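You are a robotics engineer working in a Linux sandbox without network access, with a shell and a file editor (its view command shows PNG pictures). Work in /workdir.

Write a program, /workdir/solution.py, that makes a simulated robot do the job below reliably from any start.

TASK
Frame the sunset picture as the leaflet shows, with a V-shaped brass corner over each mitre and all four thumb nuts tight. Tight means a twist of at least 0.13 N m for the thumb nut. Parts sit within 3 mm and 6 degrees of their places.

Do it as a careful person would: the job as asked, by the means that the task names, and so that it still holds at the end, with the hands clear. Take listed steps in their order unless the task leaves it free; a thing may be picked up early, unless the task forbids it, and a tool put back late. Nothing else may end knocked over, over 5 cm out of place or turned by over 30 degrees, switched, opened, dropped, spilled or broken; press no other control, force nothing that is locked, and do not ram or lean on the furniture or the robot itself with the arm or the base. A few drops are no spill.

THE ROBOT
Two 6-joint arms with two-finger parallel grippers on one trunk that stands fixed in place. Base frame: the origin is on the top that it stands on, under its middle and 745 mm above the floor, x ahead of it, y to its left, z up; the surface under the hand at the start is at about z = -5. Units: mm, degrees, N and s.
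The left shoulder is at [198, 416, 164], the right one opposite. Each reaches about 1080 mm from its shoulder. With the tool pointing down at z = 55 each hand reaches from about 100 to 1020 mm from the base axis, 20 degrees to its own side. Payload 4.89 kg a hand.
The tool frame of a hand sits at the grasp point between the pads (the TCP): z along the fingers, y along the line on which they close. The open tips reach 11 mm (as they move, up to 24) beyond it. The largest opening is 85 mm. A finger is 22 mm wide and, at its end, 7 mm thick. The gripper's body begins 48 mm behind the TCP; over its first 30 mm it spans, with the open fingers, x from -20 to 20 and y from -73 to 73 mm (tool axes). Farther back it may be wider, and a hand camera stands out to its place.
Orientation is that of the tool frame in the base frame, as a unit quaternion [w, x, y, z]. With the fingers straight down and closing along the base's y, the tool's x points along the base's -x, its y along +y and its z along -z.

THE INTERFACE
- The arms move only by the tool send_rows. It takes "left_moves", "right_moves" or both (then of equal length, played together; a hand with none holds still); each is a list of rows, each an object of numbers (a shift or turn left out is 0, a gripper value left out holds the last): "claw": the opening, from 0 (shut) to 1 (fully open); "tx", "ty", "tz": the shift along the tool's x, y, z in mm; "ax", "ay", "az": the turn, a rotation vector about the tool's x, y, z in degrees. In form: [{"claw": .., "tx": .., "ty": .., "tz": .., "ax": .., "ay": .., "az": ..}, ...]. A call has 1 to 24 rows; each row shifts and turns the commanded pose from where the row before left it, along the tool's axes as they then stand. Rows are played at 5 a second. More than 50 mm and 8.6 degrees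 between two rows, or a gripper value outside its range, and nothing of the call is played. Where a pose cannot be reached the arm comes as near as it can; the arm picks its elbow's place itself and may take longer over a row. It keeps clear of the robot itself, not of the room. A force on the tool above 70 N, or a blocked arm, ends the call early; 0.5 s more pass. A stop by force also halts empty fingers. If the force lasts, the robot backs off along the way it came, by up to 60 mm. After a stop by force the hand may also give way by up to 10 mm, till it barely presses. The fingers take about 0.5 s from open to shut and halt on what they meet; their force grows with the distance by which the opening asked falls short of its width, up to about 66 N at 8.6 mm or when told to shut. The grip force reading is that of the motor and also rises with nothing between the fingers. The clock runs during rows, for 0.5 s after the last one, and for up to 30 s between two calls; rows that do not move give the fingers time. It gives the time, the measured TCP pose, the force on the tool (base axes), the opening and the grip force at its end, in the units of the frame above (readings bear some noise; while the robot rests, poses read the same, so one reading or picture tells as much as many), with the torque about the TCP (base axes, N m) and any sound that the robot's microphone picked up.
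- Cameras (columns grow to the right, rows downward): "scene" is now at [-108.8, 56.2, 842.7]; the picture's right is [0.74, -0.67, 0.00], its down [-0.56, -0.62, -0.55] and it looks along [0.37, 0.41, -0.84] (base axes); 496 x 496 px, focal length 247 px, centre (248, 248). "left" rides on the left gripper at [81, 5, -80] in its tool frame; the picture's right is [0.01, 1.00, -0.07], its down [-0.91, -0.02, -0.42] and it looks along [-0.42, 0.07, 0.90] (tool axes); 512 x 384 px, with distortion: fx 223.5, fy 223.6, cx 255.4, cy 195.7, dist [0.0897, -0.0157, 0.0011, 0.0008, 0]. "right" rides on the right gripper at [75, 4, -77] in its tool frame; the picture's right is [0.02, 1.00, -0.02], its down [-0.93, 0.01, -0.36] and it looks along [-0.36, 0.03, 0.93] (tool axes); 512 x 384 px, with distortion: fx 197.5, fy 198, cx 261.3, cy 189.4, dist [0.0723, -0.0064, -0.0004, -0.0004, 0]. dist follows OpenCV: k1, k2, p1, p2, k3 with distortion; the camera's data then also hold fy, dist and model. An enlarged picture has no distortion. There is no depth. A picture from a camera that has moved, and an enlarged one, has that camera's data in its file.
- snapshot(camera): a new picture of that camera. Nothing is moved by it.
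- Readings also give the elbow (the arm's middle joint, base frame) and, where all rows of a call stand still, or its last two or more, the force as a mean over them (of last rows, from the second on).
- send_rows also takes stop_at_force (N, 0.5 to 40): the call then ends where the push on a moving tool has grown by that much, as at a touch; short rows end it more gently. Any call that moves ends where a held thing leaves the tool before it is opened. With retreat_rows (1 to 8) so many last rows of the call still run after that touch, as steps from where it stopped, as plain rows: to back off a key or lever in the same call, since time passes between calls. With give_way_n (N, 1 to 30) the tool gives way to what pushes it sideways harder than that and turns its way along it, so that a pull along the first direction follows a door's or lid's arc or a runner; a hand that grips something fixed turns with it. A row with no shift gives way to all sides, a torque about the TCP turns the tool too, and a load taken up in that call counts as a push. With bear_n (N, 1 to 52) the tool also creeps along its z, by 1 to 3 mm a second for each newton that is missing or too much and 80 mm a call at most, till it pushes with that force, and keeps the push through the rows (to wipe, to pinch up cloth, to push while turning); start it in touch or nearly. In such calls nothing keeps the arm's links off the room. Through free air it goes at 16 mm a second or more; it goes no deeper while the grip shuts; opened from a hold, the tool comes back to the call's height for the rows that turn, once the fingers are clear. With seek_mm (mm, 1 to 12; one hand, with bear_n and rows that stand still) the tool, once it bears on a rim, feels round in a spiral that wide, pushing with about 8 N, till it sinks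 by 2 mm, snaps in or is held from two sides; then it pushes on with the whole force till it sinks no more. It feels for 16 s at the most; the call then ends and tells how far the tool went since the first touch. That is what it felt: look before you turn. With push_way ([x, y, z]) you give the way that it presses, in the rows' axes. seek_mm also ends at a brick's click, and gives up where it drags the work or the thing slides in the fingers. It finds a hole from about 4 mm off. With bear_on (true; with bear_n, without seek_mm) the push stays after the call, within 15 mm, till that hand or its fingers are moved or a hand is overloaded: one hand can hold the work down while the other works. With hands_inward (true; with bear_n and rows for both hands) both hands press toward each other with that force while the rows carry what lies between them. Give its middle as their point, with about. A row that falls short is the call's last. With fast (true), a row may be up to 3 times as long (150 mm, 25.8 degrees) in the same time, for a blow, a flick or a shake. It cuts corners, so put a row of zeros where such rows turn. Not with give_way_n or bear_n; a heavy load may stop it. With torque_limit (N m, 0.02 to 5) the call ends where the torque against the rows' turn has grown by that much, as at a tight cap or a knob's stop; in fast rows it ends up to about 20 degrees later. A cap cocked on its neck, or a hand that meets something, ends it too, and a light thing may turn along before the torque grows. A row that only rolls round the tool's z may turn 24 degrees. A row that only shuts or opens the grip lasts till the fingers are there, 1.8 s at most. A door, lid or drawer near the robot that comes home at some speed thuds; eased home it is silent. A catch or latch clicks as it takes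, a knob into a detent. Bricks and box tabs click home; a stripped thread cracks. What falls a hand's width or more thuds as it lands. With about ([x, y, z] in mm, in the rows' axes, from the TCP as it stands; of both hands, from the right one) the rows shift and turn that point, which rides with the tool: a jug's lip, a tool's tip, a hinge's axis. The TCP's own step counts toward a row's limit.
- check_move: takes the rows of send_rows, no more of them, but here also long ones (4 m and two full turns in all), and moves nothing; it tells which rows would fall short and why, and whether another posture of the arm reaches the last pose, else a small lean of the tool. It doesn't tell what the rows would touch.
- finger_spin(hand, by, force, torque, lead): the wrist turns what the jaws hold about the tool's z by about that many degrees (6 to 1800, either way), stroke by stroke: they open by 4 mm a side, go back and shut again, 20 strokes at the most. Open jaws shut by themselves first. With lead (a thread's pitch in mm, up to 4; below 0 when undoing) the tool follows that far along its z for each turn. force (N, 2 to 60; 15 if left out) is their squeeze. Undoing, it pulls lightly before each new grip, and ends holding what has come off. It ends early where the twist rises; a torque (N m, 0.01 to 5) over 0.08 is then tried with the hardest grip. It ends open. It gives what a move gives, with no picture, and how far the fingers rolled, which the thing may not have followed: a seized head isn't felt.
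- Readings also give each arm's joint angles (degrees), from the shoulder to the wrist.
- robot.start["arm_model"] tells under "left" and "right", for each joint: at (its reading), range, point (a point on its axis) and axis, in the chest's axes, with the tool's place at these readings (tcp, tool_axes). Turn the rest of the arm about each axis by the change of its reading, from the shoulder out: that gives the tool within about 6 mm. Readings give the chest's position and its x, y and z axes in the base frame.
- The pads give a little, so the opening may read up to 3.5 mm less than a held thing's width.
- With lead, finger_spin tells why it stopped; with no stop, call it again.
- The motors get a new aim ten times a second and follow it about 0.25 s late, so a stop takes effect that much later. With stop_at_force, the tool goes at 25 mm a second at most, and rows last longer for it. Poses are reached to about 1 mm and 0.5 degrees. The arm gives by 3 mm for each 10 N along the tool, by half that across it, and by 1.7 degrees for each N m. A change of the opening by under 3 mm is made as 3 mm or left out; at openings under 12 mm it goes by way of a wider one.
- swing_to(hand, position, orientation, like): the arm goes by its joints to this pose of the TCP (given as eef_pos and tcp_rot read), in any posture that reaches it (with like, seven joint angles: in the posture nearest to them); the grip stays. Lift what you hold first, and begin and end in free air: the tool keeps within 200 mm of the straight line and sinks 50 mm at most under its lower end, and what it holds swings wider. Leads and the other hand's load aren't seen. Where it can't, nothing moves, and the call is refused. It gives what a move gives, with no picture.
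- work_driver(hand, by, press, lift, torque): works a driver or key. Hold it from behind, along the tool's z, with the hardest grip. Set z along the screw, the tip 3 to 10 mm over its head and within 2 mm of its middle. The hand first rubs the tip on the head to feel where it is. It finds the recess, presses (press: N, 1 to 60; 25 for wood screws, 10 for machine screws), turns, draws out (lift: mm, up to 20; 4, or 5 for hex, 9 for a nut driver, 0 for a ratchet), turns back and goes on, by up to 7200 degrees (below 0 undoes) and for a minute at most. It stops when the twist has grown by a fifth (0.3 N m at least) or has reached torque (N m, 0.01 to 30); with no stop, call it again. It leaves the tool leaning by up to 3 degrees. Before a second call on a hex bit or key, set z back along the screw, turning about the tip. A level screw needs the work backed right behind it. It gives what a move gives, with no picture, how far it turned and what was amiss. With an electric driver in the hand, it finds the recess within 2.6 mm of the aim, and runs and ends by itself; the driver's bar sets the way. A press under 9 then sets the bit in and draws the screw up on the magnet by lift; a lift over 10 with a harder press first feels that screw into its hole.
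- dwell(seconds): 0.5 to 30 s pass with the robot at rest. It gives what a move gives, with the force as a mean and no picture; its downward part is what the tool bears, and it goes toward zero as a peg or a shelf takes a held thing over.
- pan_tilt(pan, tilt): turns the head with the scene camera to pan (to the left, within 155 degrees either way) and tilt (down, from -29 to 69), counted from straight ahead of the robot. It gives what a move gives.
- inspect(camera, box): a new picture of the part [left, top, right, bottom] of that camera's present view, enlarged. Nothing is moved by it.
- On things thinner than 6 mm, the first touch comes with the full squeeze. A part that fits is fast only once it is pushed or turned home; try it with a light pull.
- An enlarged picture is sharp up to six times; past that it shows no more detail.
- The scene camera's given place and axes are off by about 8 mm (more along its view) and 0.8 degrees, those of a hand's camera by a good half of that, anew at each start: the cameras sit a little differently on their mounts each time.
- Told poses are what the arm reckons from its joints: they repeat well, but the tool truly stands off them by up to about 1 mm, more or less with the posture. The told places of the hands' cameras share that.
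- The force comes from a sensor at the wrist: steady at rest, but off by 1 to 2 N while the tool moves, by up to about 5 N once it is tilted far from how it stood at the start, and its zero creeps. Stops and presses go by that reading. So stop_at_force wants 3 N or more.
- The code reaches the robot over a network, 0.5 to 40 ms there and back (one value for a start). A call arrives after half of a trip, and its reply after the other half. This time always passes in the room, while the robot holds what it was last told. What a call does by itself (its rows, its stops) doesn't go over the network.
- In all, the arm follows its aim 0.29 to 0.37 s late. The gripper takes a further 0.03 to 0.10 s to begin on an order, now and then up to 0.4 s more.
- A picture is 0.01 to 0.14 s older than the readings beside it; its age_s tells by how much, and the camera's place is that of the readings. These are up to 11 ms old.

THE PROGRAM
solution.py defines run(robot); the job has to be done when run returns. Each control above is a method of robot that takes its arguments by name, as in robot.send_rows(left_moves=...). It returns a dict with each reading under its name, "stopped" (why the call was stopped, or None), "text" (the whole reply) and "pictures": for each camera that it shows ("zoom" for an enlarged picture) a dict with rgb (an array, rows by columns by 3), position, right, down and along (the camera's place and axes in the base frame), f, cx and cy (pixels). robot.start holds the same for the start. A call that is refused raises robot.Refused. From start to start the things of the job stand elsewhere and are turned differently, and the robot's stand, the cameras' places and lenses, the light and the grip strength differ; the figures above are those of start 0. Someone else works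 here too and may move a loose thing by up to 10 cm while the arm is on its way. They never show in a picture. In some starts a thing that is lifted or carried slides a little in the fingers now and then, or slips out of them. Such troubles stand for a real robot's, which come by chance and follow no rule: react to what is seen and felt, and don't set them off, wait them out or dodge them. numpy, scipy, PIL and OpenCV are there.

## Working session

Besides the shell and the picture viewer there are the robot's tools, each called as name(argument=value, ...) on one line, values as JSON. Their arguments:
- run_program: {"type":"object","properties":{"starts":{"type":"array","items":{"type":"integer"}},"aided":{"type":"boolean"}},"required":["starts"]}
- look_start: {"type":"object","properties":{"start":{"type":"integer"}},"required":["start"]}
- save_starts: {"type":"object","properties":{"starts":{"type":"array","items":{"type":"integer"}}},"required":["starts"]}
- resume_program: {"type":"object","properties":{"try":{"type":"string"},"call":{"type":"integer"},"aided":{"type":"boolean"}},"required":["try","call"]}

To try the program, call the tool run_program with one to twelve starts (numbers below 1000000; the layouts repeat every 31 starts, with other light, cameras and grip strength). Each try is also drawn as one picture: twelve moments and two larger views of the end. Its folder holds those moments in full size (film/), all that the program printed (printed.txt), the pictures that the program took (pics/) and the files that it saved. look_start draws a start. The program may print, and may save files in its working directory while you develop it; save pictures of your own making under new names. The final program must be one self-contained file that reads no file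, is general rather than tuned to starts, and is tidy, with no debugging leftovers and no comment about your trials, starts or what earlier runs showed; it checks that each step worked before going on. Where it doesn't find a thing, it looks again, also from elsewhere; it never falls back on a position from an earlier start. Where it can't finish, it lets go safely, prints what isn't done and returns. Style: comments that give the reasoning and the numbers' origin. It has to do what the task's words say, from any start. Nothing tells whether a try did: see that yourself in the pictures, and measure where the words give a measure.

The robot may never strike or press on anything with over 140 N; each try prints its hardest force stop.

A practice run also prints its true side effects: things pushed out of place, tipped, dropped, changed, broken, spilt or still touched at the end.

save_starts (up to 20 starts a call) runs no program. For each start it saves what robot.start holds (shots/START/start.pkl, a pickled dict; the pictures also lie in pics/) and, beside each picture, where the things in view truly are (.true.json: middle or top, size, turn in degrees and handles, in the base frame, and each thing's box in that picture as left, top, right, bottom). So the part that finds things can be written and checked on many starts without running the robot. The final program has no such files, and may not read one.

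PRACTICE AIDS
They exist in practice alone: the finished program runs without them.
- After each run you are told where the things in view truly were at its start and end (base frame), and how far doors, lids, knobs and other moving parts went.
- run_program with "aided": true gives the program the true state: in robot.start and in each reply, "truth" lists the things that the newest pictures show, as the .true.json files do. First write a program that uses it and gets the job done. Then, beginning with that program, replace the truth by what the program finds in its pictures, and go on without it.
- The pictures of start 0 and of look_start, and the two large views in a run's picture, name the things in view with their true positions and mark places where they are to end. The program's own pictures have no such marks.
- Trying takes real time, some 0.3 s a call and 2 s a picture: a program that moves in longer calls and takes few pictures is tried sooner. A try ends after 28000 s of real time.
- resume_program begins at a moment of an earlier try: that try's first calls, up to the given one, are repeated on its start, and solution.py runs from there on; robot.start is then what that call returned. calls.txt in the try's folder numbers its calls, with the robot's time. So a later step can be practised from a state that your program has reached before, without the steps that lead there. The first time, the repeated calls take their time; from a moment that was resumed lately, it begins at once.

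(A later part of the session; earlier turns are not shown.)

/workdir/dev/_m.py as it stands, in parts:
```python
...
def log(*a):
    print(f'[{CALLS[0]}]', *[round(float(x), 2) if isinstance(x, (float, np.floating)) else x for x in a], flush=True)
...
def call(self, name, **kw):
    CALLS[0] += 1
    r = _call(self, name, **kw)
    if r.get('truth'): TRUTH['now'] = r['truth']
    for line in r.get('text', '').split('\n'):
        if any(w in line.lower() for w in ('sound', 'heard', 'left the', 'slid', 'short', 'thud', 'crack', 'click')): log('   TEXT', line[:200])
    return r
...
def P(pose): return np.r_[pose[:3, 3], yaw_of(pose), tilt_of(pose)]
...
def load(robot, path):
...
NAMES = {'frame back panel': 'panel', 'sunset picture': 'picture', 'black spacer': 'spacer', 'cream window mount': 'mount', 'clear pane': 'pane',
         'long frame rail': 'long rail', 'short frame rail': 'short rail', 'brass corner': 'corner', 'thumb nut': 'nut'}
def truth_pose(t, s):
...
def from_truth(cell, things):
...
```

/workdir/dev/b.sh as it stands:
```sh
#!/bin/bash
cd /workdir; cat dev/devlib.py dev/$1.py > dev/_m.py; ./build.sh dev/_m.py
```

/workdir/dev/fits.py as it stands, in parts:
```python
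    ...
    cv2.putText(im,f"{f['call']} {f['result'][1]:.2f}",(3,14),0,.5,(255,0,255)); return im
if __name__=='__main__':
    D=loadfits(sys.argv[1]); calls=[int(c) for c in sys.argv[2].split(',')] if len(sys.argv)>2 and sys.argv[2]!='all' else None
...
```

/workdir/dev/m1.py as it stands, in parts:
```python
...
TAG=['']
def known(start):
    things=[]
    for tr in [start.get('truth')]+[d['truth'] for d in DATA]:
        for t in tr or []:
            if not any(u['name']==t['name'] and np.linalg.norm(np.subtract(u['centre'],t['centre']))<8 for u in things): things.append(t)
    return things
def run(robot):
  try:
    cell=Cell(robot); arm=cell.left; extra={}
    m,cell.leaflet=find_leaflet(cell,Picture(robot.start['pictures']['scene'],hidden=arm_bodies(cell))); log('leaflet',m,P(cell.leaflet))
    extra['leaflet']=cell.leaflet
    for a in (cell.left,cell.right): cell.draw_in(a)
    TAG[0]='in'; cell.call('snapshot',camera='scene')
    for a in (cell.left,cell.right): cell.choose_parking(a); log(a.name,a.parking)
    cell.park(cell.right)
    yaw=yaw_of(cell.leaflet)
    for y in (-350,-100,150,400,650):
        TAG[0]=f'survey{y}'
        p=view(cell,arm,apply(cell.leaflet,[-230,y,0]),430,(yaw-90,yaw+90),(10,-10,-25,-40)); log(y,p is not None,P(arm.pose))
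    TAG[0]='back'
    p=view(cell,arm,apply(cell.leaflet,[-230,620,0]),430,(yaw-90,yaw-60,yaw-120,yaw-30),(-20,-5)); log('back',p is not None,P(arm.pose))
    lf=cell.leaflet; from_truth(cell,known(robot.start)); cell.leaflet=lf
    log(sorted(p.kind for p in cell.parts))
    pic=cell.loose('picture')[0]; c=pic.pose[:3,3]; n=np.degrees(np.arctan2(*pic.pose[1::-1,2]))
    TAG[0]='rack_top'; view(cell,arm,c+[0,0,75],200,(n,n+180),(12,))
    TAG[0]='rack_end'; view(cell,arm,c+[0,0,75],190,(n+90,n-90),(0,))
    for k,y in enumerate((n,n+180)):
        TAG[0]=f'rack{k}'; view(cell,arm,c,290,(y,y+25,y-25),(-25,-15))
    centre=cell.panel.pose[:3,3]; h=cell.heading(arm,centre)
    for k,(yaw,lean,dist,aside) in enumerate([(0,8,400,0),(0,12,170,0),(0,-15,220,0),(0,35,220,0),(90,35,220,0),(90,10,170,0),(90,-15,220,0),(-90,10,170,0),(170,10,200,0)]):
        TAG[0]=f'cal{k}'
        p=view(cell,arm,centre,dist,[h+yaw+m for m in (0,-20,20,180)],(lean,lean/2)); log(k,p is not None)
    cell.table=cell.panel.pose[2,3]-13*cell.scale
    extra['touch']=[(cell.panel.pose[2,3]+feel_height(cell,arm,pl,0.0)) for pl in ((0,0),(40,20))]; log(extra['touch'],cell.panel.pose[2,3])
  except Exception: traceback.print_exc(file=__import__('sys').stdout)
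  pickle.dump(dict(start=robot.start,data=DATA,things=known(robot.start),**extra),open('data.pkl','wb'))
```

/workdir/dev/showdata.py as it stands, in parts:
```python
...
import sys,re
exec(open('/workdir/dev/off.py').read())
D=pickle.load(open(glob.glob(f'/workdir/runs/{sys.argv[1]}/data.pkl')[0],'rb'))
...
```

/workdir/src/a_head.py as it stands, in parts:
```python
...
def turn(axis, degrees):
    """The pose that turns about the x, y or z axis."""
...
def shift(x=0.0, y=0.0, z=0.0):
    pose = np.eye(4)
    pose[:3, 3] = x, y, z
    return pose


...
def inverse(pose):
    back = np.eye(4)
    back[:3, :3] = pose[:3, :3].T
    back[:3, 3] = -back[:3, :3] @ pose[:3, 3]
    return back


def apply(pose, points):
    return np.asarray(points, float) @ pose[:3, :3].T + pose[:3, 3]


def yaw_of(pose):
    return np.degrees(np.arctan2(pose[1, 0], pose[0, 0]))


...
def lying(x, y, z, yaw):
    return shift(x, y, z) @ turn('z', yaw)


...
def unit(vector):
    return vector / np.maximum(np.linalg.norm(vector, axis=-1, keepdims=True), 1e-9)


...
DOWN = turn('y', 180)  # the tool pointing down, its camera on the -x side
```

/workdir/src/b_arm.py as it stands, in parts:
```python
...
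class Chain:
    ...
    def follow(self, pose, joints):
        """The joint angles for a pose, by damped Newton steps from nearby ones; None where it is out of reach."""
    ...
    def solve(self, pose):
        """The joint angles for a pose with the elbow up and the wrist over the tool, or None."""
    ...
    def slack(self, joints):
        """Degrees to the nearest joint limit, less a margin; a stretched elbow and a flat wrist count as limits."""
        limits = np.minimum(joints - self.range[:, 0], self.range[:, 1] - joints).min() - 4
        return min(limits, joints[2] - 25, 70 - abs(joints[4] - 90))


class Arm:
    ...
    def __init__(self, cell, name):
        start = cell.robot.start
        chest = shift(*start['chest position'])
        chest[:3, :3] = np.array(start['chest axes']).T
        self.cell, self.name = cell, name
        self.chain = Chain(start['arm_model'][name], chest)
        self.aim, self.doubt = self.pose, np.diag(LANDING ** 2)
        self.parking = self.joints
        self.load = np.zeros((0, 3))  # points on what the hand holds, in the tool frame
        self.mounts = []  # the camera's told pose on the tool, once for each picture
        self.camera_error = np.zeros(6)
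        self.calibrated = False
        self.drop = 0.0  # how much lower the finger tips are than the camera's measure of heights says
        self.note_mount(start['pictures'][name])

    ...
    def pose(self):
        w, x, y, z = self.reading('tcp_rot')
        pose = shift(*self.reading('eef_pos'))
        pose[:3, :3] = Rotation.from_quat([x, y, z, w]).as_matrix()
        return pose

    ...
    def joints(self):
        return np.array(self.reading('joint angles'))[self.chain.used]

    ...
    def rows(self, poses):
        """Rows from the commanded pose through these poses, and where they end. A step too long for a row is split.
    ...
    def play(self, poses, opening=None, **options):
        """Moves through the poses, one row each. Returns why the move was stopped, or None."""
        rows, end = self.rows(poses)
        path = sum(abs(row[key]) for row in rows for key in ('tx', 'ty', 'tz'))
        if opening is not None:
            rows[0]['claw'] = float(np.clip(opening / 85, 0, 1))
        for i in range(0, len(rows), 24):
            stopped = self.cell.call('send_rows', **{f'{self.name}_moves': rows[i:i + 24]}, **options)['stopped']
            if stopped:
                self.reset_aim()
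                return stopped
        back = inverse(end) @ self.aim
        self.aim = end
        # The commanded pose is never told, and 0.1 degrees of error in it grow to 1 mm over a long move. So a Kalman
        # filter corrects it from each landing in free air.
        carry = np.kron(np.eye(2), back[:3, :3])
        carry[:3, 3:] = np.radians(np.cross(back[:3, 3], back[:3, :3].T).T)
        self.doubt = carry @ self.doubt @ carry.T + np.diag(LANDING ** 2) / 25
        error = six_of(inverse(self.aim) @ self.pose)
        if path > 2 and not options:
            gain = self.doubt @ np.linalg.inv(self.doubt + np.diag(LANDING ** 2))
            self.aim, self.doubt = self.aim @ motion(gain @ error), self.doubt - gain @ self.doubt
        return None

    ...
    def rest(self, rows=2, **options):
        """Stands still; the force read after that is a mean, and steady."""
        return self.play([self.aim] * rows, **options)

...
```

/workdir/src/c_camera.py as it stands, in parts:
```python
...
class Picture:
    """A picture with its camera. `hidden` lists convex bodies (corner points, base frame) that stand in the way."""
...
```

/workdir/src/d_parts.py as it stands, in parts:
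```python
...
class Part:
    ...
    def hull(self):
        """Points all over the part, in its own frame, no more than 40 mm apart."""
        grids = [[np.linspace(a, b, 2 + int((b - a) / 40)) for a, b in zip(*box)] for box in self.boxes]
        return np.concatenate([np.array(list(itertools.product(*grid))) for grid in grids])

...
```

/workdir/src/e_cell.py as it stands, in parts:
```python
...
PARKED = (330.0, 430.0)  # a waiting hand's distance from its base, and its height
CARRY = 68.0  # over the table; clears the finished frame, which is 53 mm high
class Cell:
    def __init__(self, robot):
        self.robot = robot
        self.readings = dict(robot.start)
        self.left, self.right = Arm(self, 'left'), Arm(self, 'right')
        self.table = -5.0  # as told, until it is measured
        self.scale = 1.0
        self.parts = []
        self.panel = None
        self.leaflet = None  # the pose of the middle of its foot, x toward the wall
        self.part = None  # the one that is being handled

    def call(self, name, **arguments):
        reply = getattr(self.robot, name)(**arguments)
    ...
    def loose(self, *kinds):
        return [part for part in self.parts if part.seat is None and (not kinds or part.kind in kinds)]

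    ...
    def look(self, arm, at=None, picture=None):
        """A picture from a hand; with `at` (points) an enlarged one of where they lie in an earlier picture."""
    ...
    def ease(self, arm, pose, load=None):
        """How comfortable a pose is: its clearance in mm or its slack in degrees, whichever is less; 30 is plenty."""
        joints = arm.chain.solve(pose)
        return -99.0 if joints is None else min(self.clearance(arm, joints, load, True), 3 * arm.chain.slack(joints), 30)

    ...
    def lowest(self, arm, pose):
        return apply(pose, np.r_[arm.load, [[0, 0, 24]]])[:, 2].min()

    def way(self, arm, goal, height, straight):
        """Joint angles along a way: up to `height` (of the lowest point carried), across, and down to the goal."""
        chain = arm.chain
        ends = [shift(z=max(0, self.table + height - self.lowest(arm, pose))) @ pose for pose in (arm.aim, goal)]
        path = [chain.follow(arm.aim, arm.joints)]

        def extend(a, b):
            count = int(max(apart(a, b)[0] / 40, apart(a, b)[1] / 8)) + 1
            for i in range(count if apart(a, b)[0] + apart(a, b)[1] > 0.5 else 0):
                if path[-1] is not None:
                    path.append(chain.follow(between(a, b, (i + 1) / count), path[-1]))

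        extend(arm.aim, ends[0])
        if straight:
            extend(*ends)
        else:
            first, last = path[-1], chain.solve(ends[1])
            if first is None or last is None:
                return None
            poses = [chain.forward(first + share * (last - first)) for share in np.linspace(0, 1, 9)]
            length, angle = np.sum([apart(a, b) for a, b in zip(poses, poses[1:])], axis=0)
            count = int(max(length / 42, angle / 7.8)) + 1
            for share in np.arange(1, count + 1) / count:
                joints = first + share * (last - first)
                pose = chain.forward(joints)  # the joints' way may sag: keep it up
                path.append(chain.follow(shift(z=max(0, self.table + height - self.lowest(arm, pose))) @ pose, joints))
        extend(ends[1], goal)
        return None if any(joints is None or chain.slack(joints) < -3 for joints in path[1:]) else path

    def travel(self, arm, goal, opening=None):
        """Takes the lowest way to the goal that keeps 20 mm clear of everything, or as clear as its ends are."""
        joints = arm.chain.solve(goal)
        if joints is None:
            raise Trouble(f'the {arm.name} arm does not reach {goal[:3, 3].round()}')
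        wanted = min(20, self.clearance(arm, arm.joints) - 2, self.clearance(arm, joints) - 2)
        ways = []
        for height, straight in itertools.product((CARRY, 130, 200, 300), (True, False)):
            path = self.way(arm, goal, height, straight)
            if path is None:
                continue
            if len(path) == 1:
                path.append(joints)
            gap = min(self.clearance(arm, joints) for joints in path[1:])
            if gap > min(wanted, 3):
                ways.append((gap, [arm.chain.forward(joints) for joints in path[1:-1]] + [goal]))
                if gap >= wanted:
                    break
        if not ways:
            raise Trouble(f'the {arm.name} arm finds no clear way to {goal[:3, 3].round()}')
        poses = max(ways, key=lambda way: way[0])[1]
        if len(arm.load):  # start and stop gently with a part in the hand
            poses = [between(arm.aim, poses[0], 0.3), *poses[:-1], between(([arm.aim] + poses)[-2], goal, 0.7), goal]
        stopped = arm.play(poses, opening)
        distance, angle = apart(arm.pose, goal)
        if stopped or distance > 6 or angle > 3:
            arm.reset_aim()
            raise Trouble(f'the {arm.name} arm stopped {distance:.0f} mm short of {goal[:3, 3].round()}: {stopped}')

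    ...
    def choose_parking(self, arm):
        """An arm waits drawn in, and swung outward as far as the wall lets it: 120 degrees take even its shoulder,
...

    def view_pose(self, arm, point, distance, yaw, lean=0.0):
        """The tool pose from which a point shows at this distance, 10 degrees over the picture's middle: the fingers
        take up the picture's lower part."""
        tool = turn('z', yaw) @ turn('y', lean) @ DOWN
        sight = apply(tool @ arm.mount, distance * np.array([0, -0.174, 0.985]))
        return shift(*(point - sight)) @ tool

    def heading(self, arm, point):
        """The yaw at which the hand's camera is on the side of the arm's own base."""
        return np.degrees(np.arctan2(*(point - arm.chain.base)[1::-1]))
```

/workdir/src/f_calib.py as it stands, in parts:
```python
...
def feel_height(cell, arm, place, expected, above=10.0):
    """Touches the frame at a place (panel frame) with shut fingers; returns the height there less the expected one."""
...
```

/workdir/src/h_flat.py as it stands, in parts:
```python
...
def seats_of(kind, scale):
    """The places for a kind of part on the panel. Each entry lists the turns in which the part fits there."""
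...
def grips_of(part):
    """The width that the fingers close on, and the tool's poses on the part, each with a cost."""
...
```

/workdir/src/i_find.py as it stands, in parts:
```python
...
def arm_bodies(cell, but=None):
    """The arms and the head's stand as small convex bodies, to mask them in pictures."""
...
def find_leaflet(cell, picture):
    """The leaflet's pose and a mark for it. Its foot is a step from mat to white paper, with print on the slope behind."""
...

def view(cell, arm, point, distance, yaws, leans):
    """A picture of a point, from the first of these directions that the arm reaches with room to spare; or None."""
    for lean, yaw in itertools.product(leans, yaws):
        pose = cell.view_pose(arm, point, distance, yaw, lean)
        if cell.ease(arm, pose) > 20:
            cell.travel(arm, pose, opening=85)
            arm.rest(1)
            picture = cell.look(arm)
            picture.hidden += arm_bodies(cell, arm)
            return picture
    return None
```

```bash
cd /workdir && python3 - <<'E'
import re
s=open('src/b_arm.py').read()
s=s.replace('''        """Degrees to the nearest joint limit, less a margin; a stretched elbow and a flat wrist count as limits."""
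        limits = np.minimum(joints - self.range[:, 0], self.range[:, 1] - joints).min() - 4
        return min(limits, joints[2] - 25, 70 - abs(joints[4] - 90))''','''        """Degrees to the nearest joint limit, less a margin. A stretched elbow and a flat wrist count as limits, and
        so do the angles at which check_move has the arm meet itself: 159 at the elbow, -58 at the shoulder."""
        limits = np.minimum(joints - self.range[:, 0], self.range[:, 1] - joints).min() - 4
        return min(limits, joints[2] - 25, 70 - abs(joints[4] - 90), 2 * (158 - joints[2]), joints[1] + 55)''')
s=s.replace('''            stopped = self.cell.call('send_rows', **{f'{self.name}_moves': rows[i:i + 24]}, **options)['stopped']
            if stopped:''','''            reply = self.cell.call('send_rows', **{f'{self.name}_moves': rows[i:i + 24]}, **options)
            stopped = reply['stopped'] or ('out of reach' if 'out of reach' in reply['text'] else None)
            if stopped:''')
open('src/b_arm.py','w').write(s)
E
cat > dev/t1.py <<'E'
exec(open('/workdir/dev/off.py').read())
def mk(n):
    class R: start=pickle.load(open(f'/workdir/shots/{n}/start.pkl','rb'))
    cell=Cell(R)
    things=[]
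    for f in glob.glob(f'/workdir/shots/{n}/pics/*.true.json'):
        tr=json.load(open(f)); tr=tr if isinstance(tr,list) else tr.get('things',tr)
        for t in tr:
            if not any(u['name']==t['name'] and np.linalg.norm(np.subtract(u['centre'],t['centre']))<8 for u in things): things.append(t)
    from_truth(cell,things); cell.table=cell.panel.pose[2,3]-13*cell.scale
    if cell.leaflet is None: cell.leaflet=find_leaflet(cell,Picture(R.start['pictures']['scene'],hidden=arm_bodies(cell)))[1]
    for a in (cell.left,cell.right):
        a.parking=a.chain.solve(lying(*a.chain.base[:2],PARKED[1],cell.heading(a,a.pose[:3,3]))@shift(x=PARKED[0])@DOWN)
        cell.choose_parking(a)
    return cell
if __name__=='__main__':
  for n in range(31):
    cell=mk(n); cell.parts=[]; out=[]
    for kind in ('spacer','long rail','short rail','corner','nut'):
        part=Part(kind,np.eye(4),cell.scale); w,grips=grips_of(part); row=[]
        for turns in seats_of(kind,cell.scale):
            e=[max(cell.ease(a,cell.panel.pose@seat@g,apply(inverse(g),part.hull())) for g,c in grips for seat in turns[:1 if kind=='nut' else 2]) for a in (cell.left,cell.right)]
            row.append('%3d/%3d'%tuple(e)+('!' if max(e)<3 else ' '))
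        out.append(''.join(row))
    print('%2d'%n,' | '.join(out))
E
python3 dev/t1.py
```

```text
 0  30/-99  |  17/-99  30/-99  | -99/-99! 30/-99  |  22/-99  30/-99  30/-99 -99/-99! |  19/-99  30/-99  30/-99 -99/-99!
 1  30/ 30  |  30/ 30  30/ 30  |  30/ 30  30/ 30  |  21/ 21  30/ 30  30/ 30  30/ 30  |  30/ 30  30/ 30  30/ 30  30/ 30 
 2  30/ 30  |  30/ 30  30/ 30  |  30/ 30  30/ 30  |  27/  7  30/ 30  30/ 30  30/ 30  |  22/  1  30/ 30  30/ 30  30/ 30 
 3  30/ 30  |  30/ 30  30/ 30  |  30/ 30  30/ 30  |  19/ 30  30/ 30  30/ 30  30/ 30  |  14/ 30  30/ 30  30/ 30  30/ 30 
 4  30/ 30  |  30/ 30  30/ 30  |  30/ 30  30/ 30  |  30/ 30  30/ 30  30/ 30  30/ 30  |  30/ 30  30/ 30  30/ 30  30/ 30 
 5  30/ 30  |  30/ 30  30/ 30  |  30/ 30  30/ 30  |  16/ 19  30/ 30  30/ 30  30/ 30  |  12/ 30  30/ 30  30/ 30  30/ 30 
 6  21/ 30  |  28/ 30 -99/ 30  | -99/ -7! 30/ 30  | -99/-40! 15/ 30  30/ 30  17/ 30  | -99/-21! 14/ 30  30/ 30  18/ 12 
 7  30/ 30  |  30/ 30  30/ 30  |  30/ 30  30/ 30  |  30/ 30  30/ 30  30/ 30  30/ 30  |  30/ 30  30/ 30  30/ 30  30/ 30 
 8  30/ 30  |  14/  7  30/ 30  |   2/ 30  30/ 30  |  30/ 30  30/ 30  30/ 30 -99/-14! |  30/ 30  30/ 30  30/ 30 -99/-19!
 9  30/ 30  |  30/ 30  30/ 30  |  30/ 30  30/ 30  |  30/ 30  30/ 30  30/ 30  30/ 30  |  30/ 30  30/ 30  30/ 30  30/ 30 
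10  30/ 30  |  30/ 30  30/ 30  |  30/ 30  30/ 30  |  30/ 30  30/ 30  30/ 30  30/ 30  |  30/ 30  30/ 30  30/ 30  30/ 30 
11  30/-99  |  30/-99  16/-99  |  14/-99  30/-99  | -99/-99! 30/-99  30/-99  30/-99  | -99/-99! 30/-99  30/-99  30/-99 
12  30/-99  |  30/-99  30/-99  |  30/-99  30/-99  |  30/-99  30/-99  30/-99  30/-99  |  30/-99  30/-99  30/-99  30/-99 
13  26/ 30  |  30/ 30 -99/ 10  |  14/-99  22/ 30  | -99/-60!-99/ 30  30/ 30  30/-99  | -99/-99!-99/ 30  30/ 30  30/-99 
14  30/ 30  |  30/ 30  30/ 30  |  30/ 30  30/ 30  |  30/ 30  30/ 30  30/ 30  30/ 30  |  30/ 30  30/ 30  30/ 30  30/ 30 
15  30/ 30  |  30/ 30  30/ 30  |  30/ 30  30/ 30  |  30/ 30  30/ 30  30/ 30  19/  7  |  30/ 30  30/ 30  30/ 30  14/ -7 
16  30/ 30  |  30/ 30  30/ 30  |  30/ 30  30/ 30  |  30/ 30  30/ 30  30/ 30  30/ 30  |  30/ 30  30/ 30  30/ 30  30/ 30 
17  30/ 30  |  30/ 30  30/ 30  |  30/ 30  28/ 30  |  30/ 30  10/-10  30/ 30  30/ 30  |  30/ 30   3/-31  30/ 30  30/ 30 
18  30/ 30  |  30/ 30  30/ 30  |  30/ 30  30/ 30  |  30/  6  30/ 30  30/ 30  30/ 30  |  30/ 19  30/ 30  30/ 30  30/ 30 
19  30/ 30  |  30/ 30  30/ 30  |  25/ 12  30/ 30  |  20/-30  30/ 30  30/ 30  30/ 30  |  14/-11  30/ 30  30/ 30  30/ 30 
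20  30/ 30  |  30/ 30  30/ 30  |  30/ 30  22/ 30  |  30/ 30  14/ -5  30/ 30  30/ 30  |  30/ 30   7/-28  30/ 30  30/ 30 
21  30/ 30  |  30/ 30  11/ 30  |  28/ 30  30/ 30  | -99/ 30  30/ 30  30/ 30  30/ 25  | -99/  5  30/ 30  30/ 30  30/-99 
22  30/ 30  |  30/ 30  30/ 30  |  30/ 30  30/ 30  |  30/ 30  30/ 30  30/ 30  30/ 30  |  30/ 30  30/ 30  30/ 30  30/ 30 
23  30/ 30  |  30/ 30  30/ 30  |  30/ 30  30/ 30  |  30/ 30  30/ 30  30/ 30  30/ 30  |  30/ 30  30/ 30  30/ 30  30/ 30 
24  30/ 30  |  30/ 30  30/ 30  |  26/ 30  30/ 30  |   7/ 30  30/ 30  30/ 30  30/ 30  |   3/ 30  30/ 30  30/ 30  30/ 30 
25  30/ 30  |  30/ 30  30/ 30  |  30/ 30  30/ 30  |  30/ 30  30/ 30  30/ 30  30/ 30  |  30/ 30  30/ 30  30/ 30  30/ 30 
26  30/ 30  |  30/ 30  17/  9  |  30/ 30  28/ 30  |  30/ 30   1/ 11  30/ 30  30/ 30  |  30/ 30 -99/-12! 30/ 30  30/ 30 
27  30/ 30  |  30/ 30  30/ 30  |  30/ 30  30/ 30  |  24/ 13  30/ 30  30/ 30  30/ 30  |  19/ -7  30/ 30  30/ 30  30/ 30 
28  30/ 30  |  17/ 30  30/ 30  | -99/ 30  30/ 30  |  20/ 30  30/ 30  30/ 30 -99/  0! |  17/ 30  30/ 30  30/ 30 -99/  1!
29  30/ 30  |  30/ 30  30/ 30  |  30/ 30  30/ 30  |  30/ 30  30/ 30  30/ 30  30/ 30  |  30/ 30  30/ 30  30/ 30  30/ 30 
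30  30/ 30  |  30/ 30  30/ 30  |  30/ 30  30/ 30  |  30/ 30  30/ 30  30/ 30  30/ 30  |  30/ 30  30/ 30  30/ 30  30/ 30 
```

```bash
cd /workdir && python3 - <<'E'
s=open('src/e_cell.py').read()
s=s.replace('''        self.part = None  # the one that is being handled
''','''        self.part = None  # the one that is being handled
        self.carry = 230.0  # the least height of a way; it clears the upright sheets until these are found
''')
s=s.replace('''    def way(self, arm, goal, height, straight):
        """Joint angles along a way: up to `height` (of the lowest point carried), across, and down to the goal."""
        chain = arm.chain
        ends = [shift(z=max(0, self.table + height - self.lowest(arm, pose))) @ pose for pose in (arm.aim, goal)]
        path = [chain.follow(arm.aim, arm.joints)]
''','''    def way(self, arm, goal, height, straight, radius):
        """Joint angles along a way: up to `height` (of the lowest point carried), out to `radius` from the arm's base,
        across in a straight line or by the joints, and in and down to the goal."""
        chain = arm.chain
        tops = [shift(z=max(0, self.table + height - self.lowest(arm, pose))) @ pose for pose in (arm.aim, goal)]
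        spokes = [(pose[:3, 3] - chain.base)[:2] for pose in tops]
        ends = [shift(*unit(spoke) * max(0, radius - np.linalg.norm(spoke))) @ top for spoke, top in zip(spokes, tops)]
        path = [chain.follow(arm.aim, arm.joints)]
''')
s=s.replace('''        extend(arm.aim, ends[0])
''','''        extend(arm.aim, tops[0])
        extend(tops[0], ends[0])
''')
s=s.replace('''        extend(ends[1], goal)
''','''        extend(ends[1], tops[1])
        extend(tops[1], goal)
''')
s=s.replace('''        for height, straight in itertools.product((CARRY, 130, 200, 300), (True, False)):
            path = self.way(arm, goal, height, straight)''','''        for height, radius, straight in itertools.product((CARRY, 130, 200, 300), (0, 340), (True, False)):
            path = self.way(arm, goal, max(height, self.carry), straight, radius)''')
s=s.replace('''    def view_pose(self, arm, point, distance, yaw, lean=0.0):
        """The tool pose from which a point shows at this distance, 10 degrees over the picture's middle: the fingers
        take up the picture's lower part."""
        tool = turn('z', yaw) @ turn('y', lean) @ DOWN
        sight = apply(tool @ arm.mount, distance * np.array([0, -0.174, 0.985]))
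        return shift(*(point - sight)) @ tool
''','''    def view_pose(self, arm, point, height, yaw, lean=0.0):
        """The tool pose from which the camera, this high over a point, shows it 10 degrees over the picture's middle:
        the fingers take up the picture's lower part. At a lean of 15 degrees the point is straight below the camera."""
        tool = turn('z', yaw) @ turn('y', lean) @ DOWN
        camera = tool @ arm.mount
        sight = camera[:3, :3] @ [0, -0.174, 0.985]
        return shift(*(point - camera[:3, 3] + sight * height / sight[2])) @ tool
''')
open('src/e_cell.py','w').write(s)
s=open('src/i_find.py').read()
i=s.index('def view(')
s=s[:i]+'''def view(cell, arm, point, height, directions):
    """A picture of a point, from the first of these directions (yaw, lean) that leaves the arm room; or None."""
    for yaw, lean in directions:
        pose = cell.view_pose(arm, point, height, yaw, lean)
        if cell.ease(arm, pose) > 20:
            try:
                cell.travel(arm, pose, opening=85)
            except Trouble:
                continue
            arm.rest(1)
            picture = cell.look(arm)
            picture.hidden += arm_bodies(cell, arm)
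            return picture
    return None


def directions(yaws, leans):
    return [(yaw, lean) for lean in leans for yaw in yaws]
'''
open('src/i_find.py','w').write(s)
s=open('dev/m1.py').read()
i=s.index("    yaw=yaw_of(cell.leaflet)"); j=s.index("    centre=cell.panel.pose")
s=s[:i]+'''    yaw=yaw_of(cell.leaflet)
    for y in (-380,-140,100,340,560):
        TAG[0]=f'survey{y}'; pt=apply(cell.leaflet,[-230,y,0]); h=cell.heading(arm,pt)
        p=view(cell,arm,pt,420,directions((yaw+90,yaw-90),(10,-8))+directions((h,h+180),(0,-12,-25,-35))); log(y,p is not None,P(arm.pose))
    lf=cell.leaflet; from_truth(cell,known(robot.start)); cell.leaflet=lf; cell.carry=CARRY
    log(sorted(p.kind for p in cell.parts))
    pic=cell.loose('picture')[0]; c=pic.pose[:3,3]; n=np.degrees(np.arctan2(*pic.pose[1::-1,2]))
    if abs((n-yaw-90+180)%360-180)>90: n+=180
    out=apply(turn('z',n),[1,0,0])
    TAG[0]='rack_top'; log(view(cell,arm,c+[0,0,75],200,directions((n,n+180),(12,0)))is not None)
    for k,side in enumerate((-1,1)):
        TAG[0]=f'rack{k}'; log(view(cell,arm,c+side*85*out+[0,0,75],210,directions((n-90,n+90,n+90+90*side,n+90-90*side),(10,-10))) is not None)
'''+s[j:]
s=s.replace("p=view(cell,arm,centre,dist,[h+yaw+m for m in (0,-20,20,180)],(lean,lean/2))","p=view(cell,arm,centre,dist,directions([h+yaw+m for m in (0,-20,20,180)],(lean,lean/2)))")
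s=s.replace("extra['touch']=[(cell.panel.pose[2,3]+feel_height(cell,arm,pl,0.0)) for pl in ((0,0),(40,20))]","far=max([(0,0),(50,30),(-50,30),(50,-30),(-50,-30)],key=lambda pl:cell.ease(arm,lying(*apply(cell.panel.pose,[*pl,20]),h)@DOWN)-.01*abs(pl[0]))\n    extra['touch']=[(cell.panel.pose[2,3]+feel_height(cell,arm,pl,0.0)) for pl in (far,)]")
s=s.replace("    TAG[0]='in'; cell.call('snapshot',camera='scene')\n","")
open('dev/m1.py','w').write(s)
E
dev/b.sh m1; ls runs/022_start27
```

```text
1505 solution.py
calls.txt
film
film.png
fits.pkl
pics
printed.txt
solution.py
```

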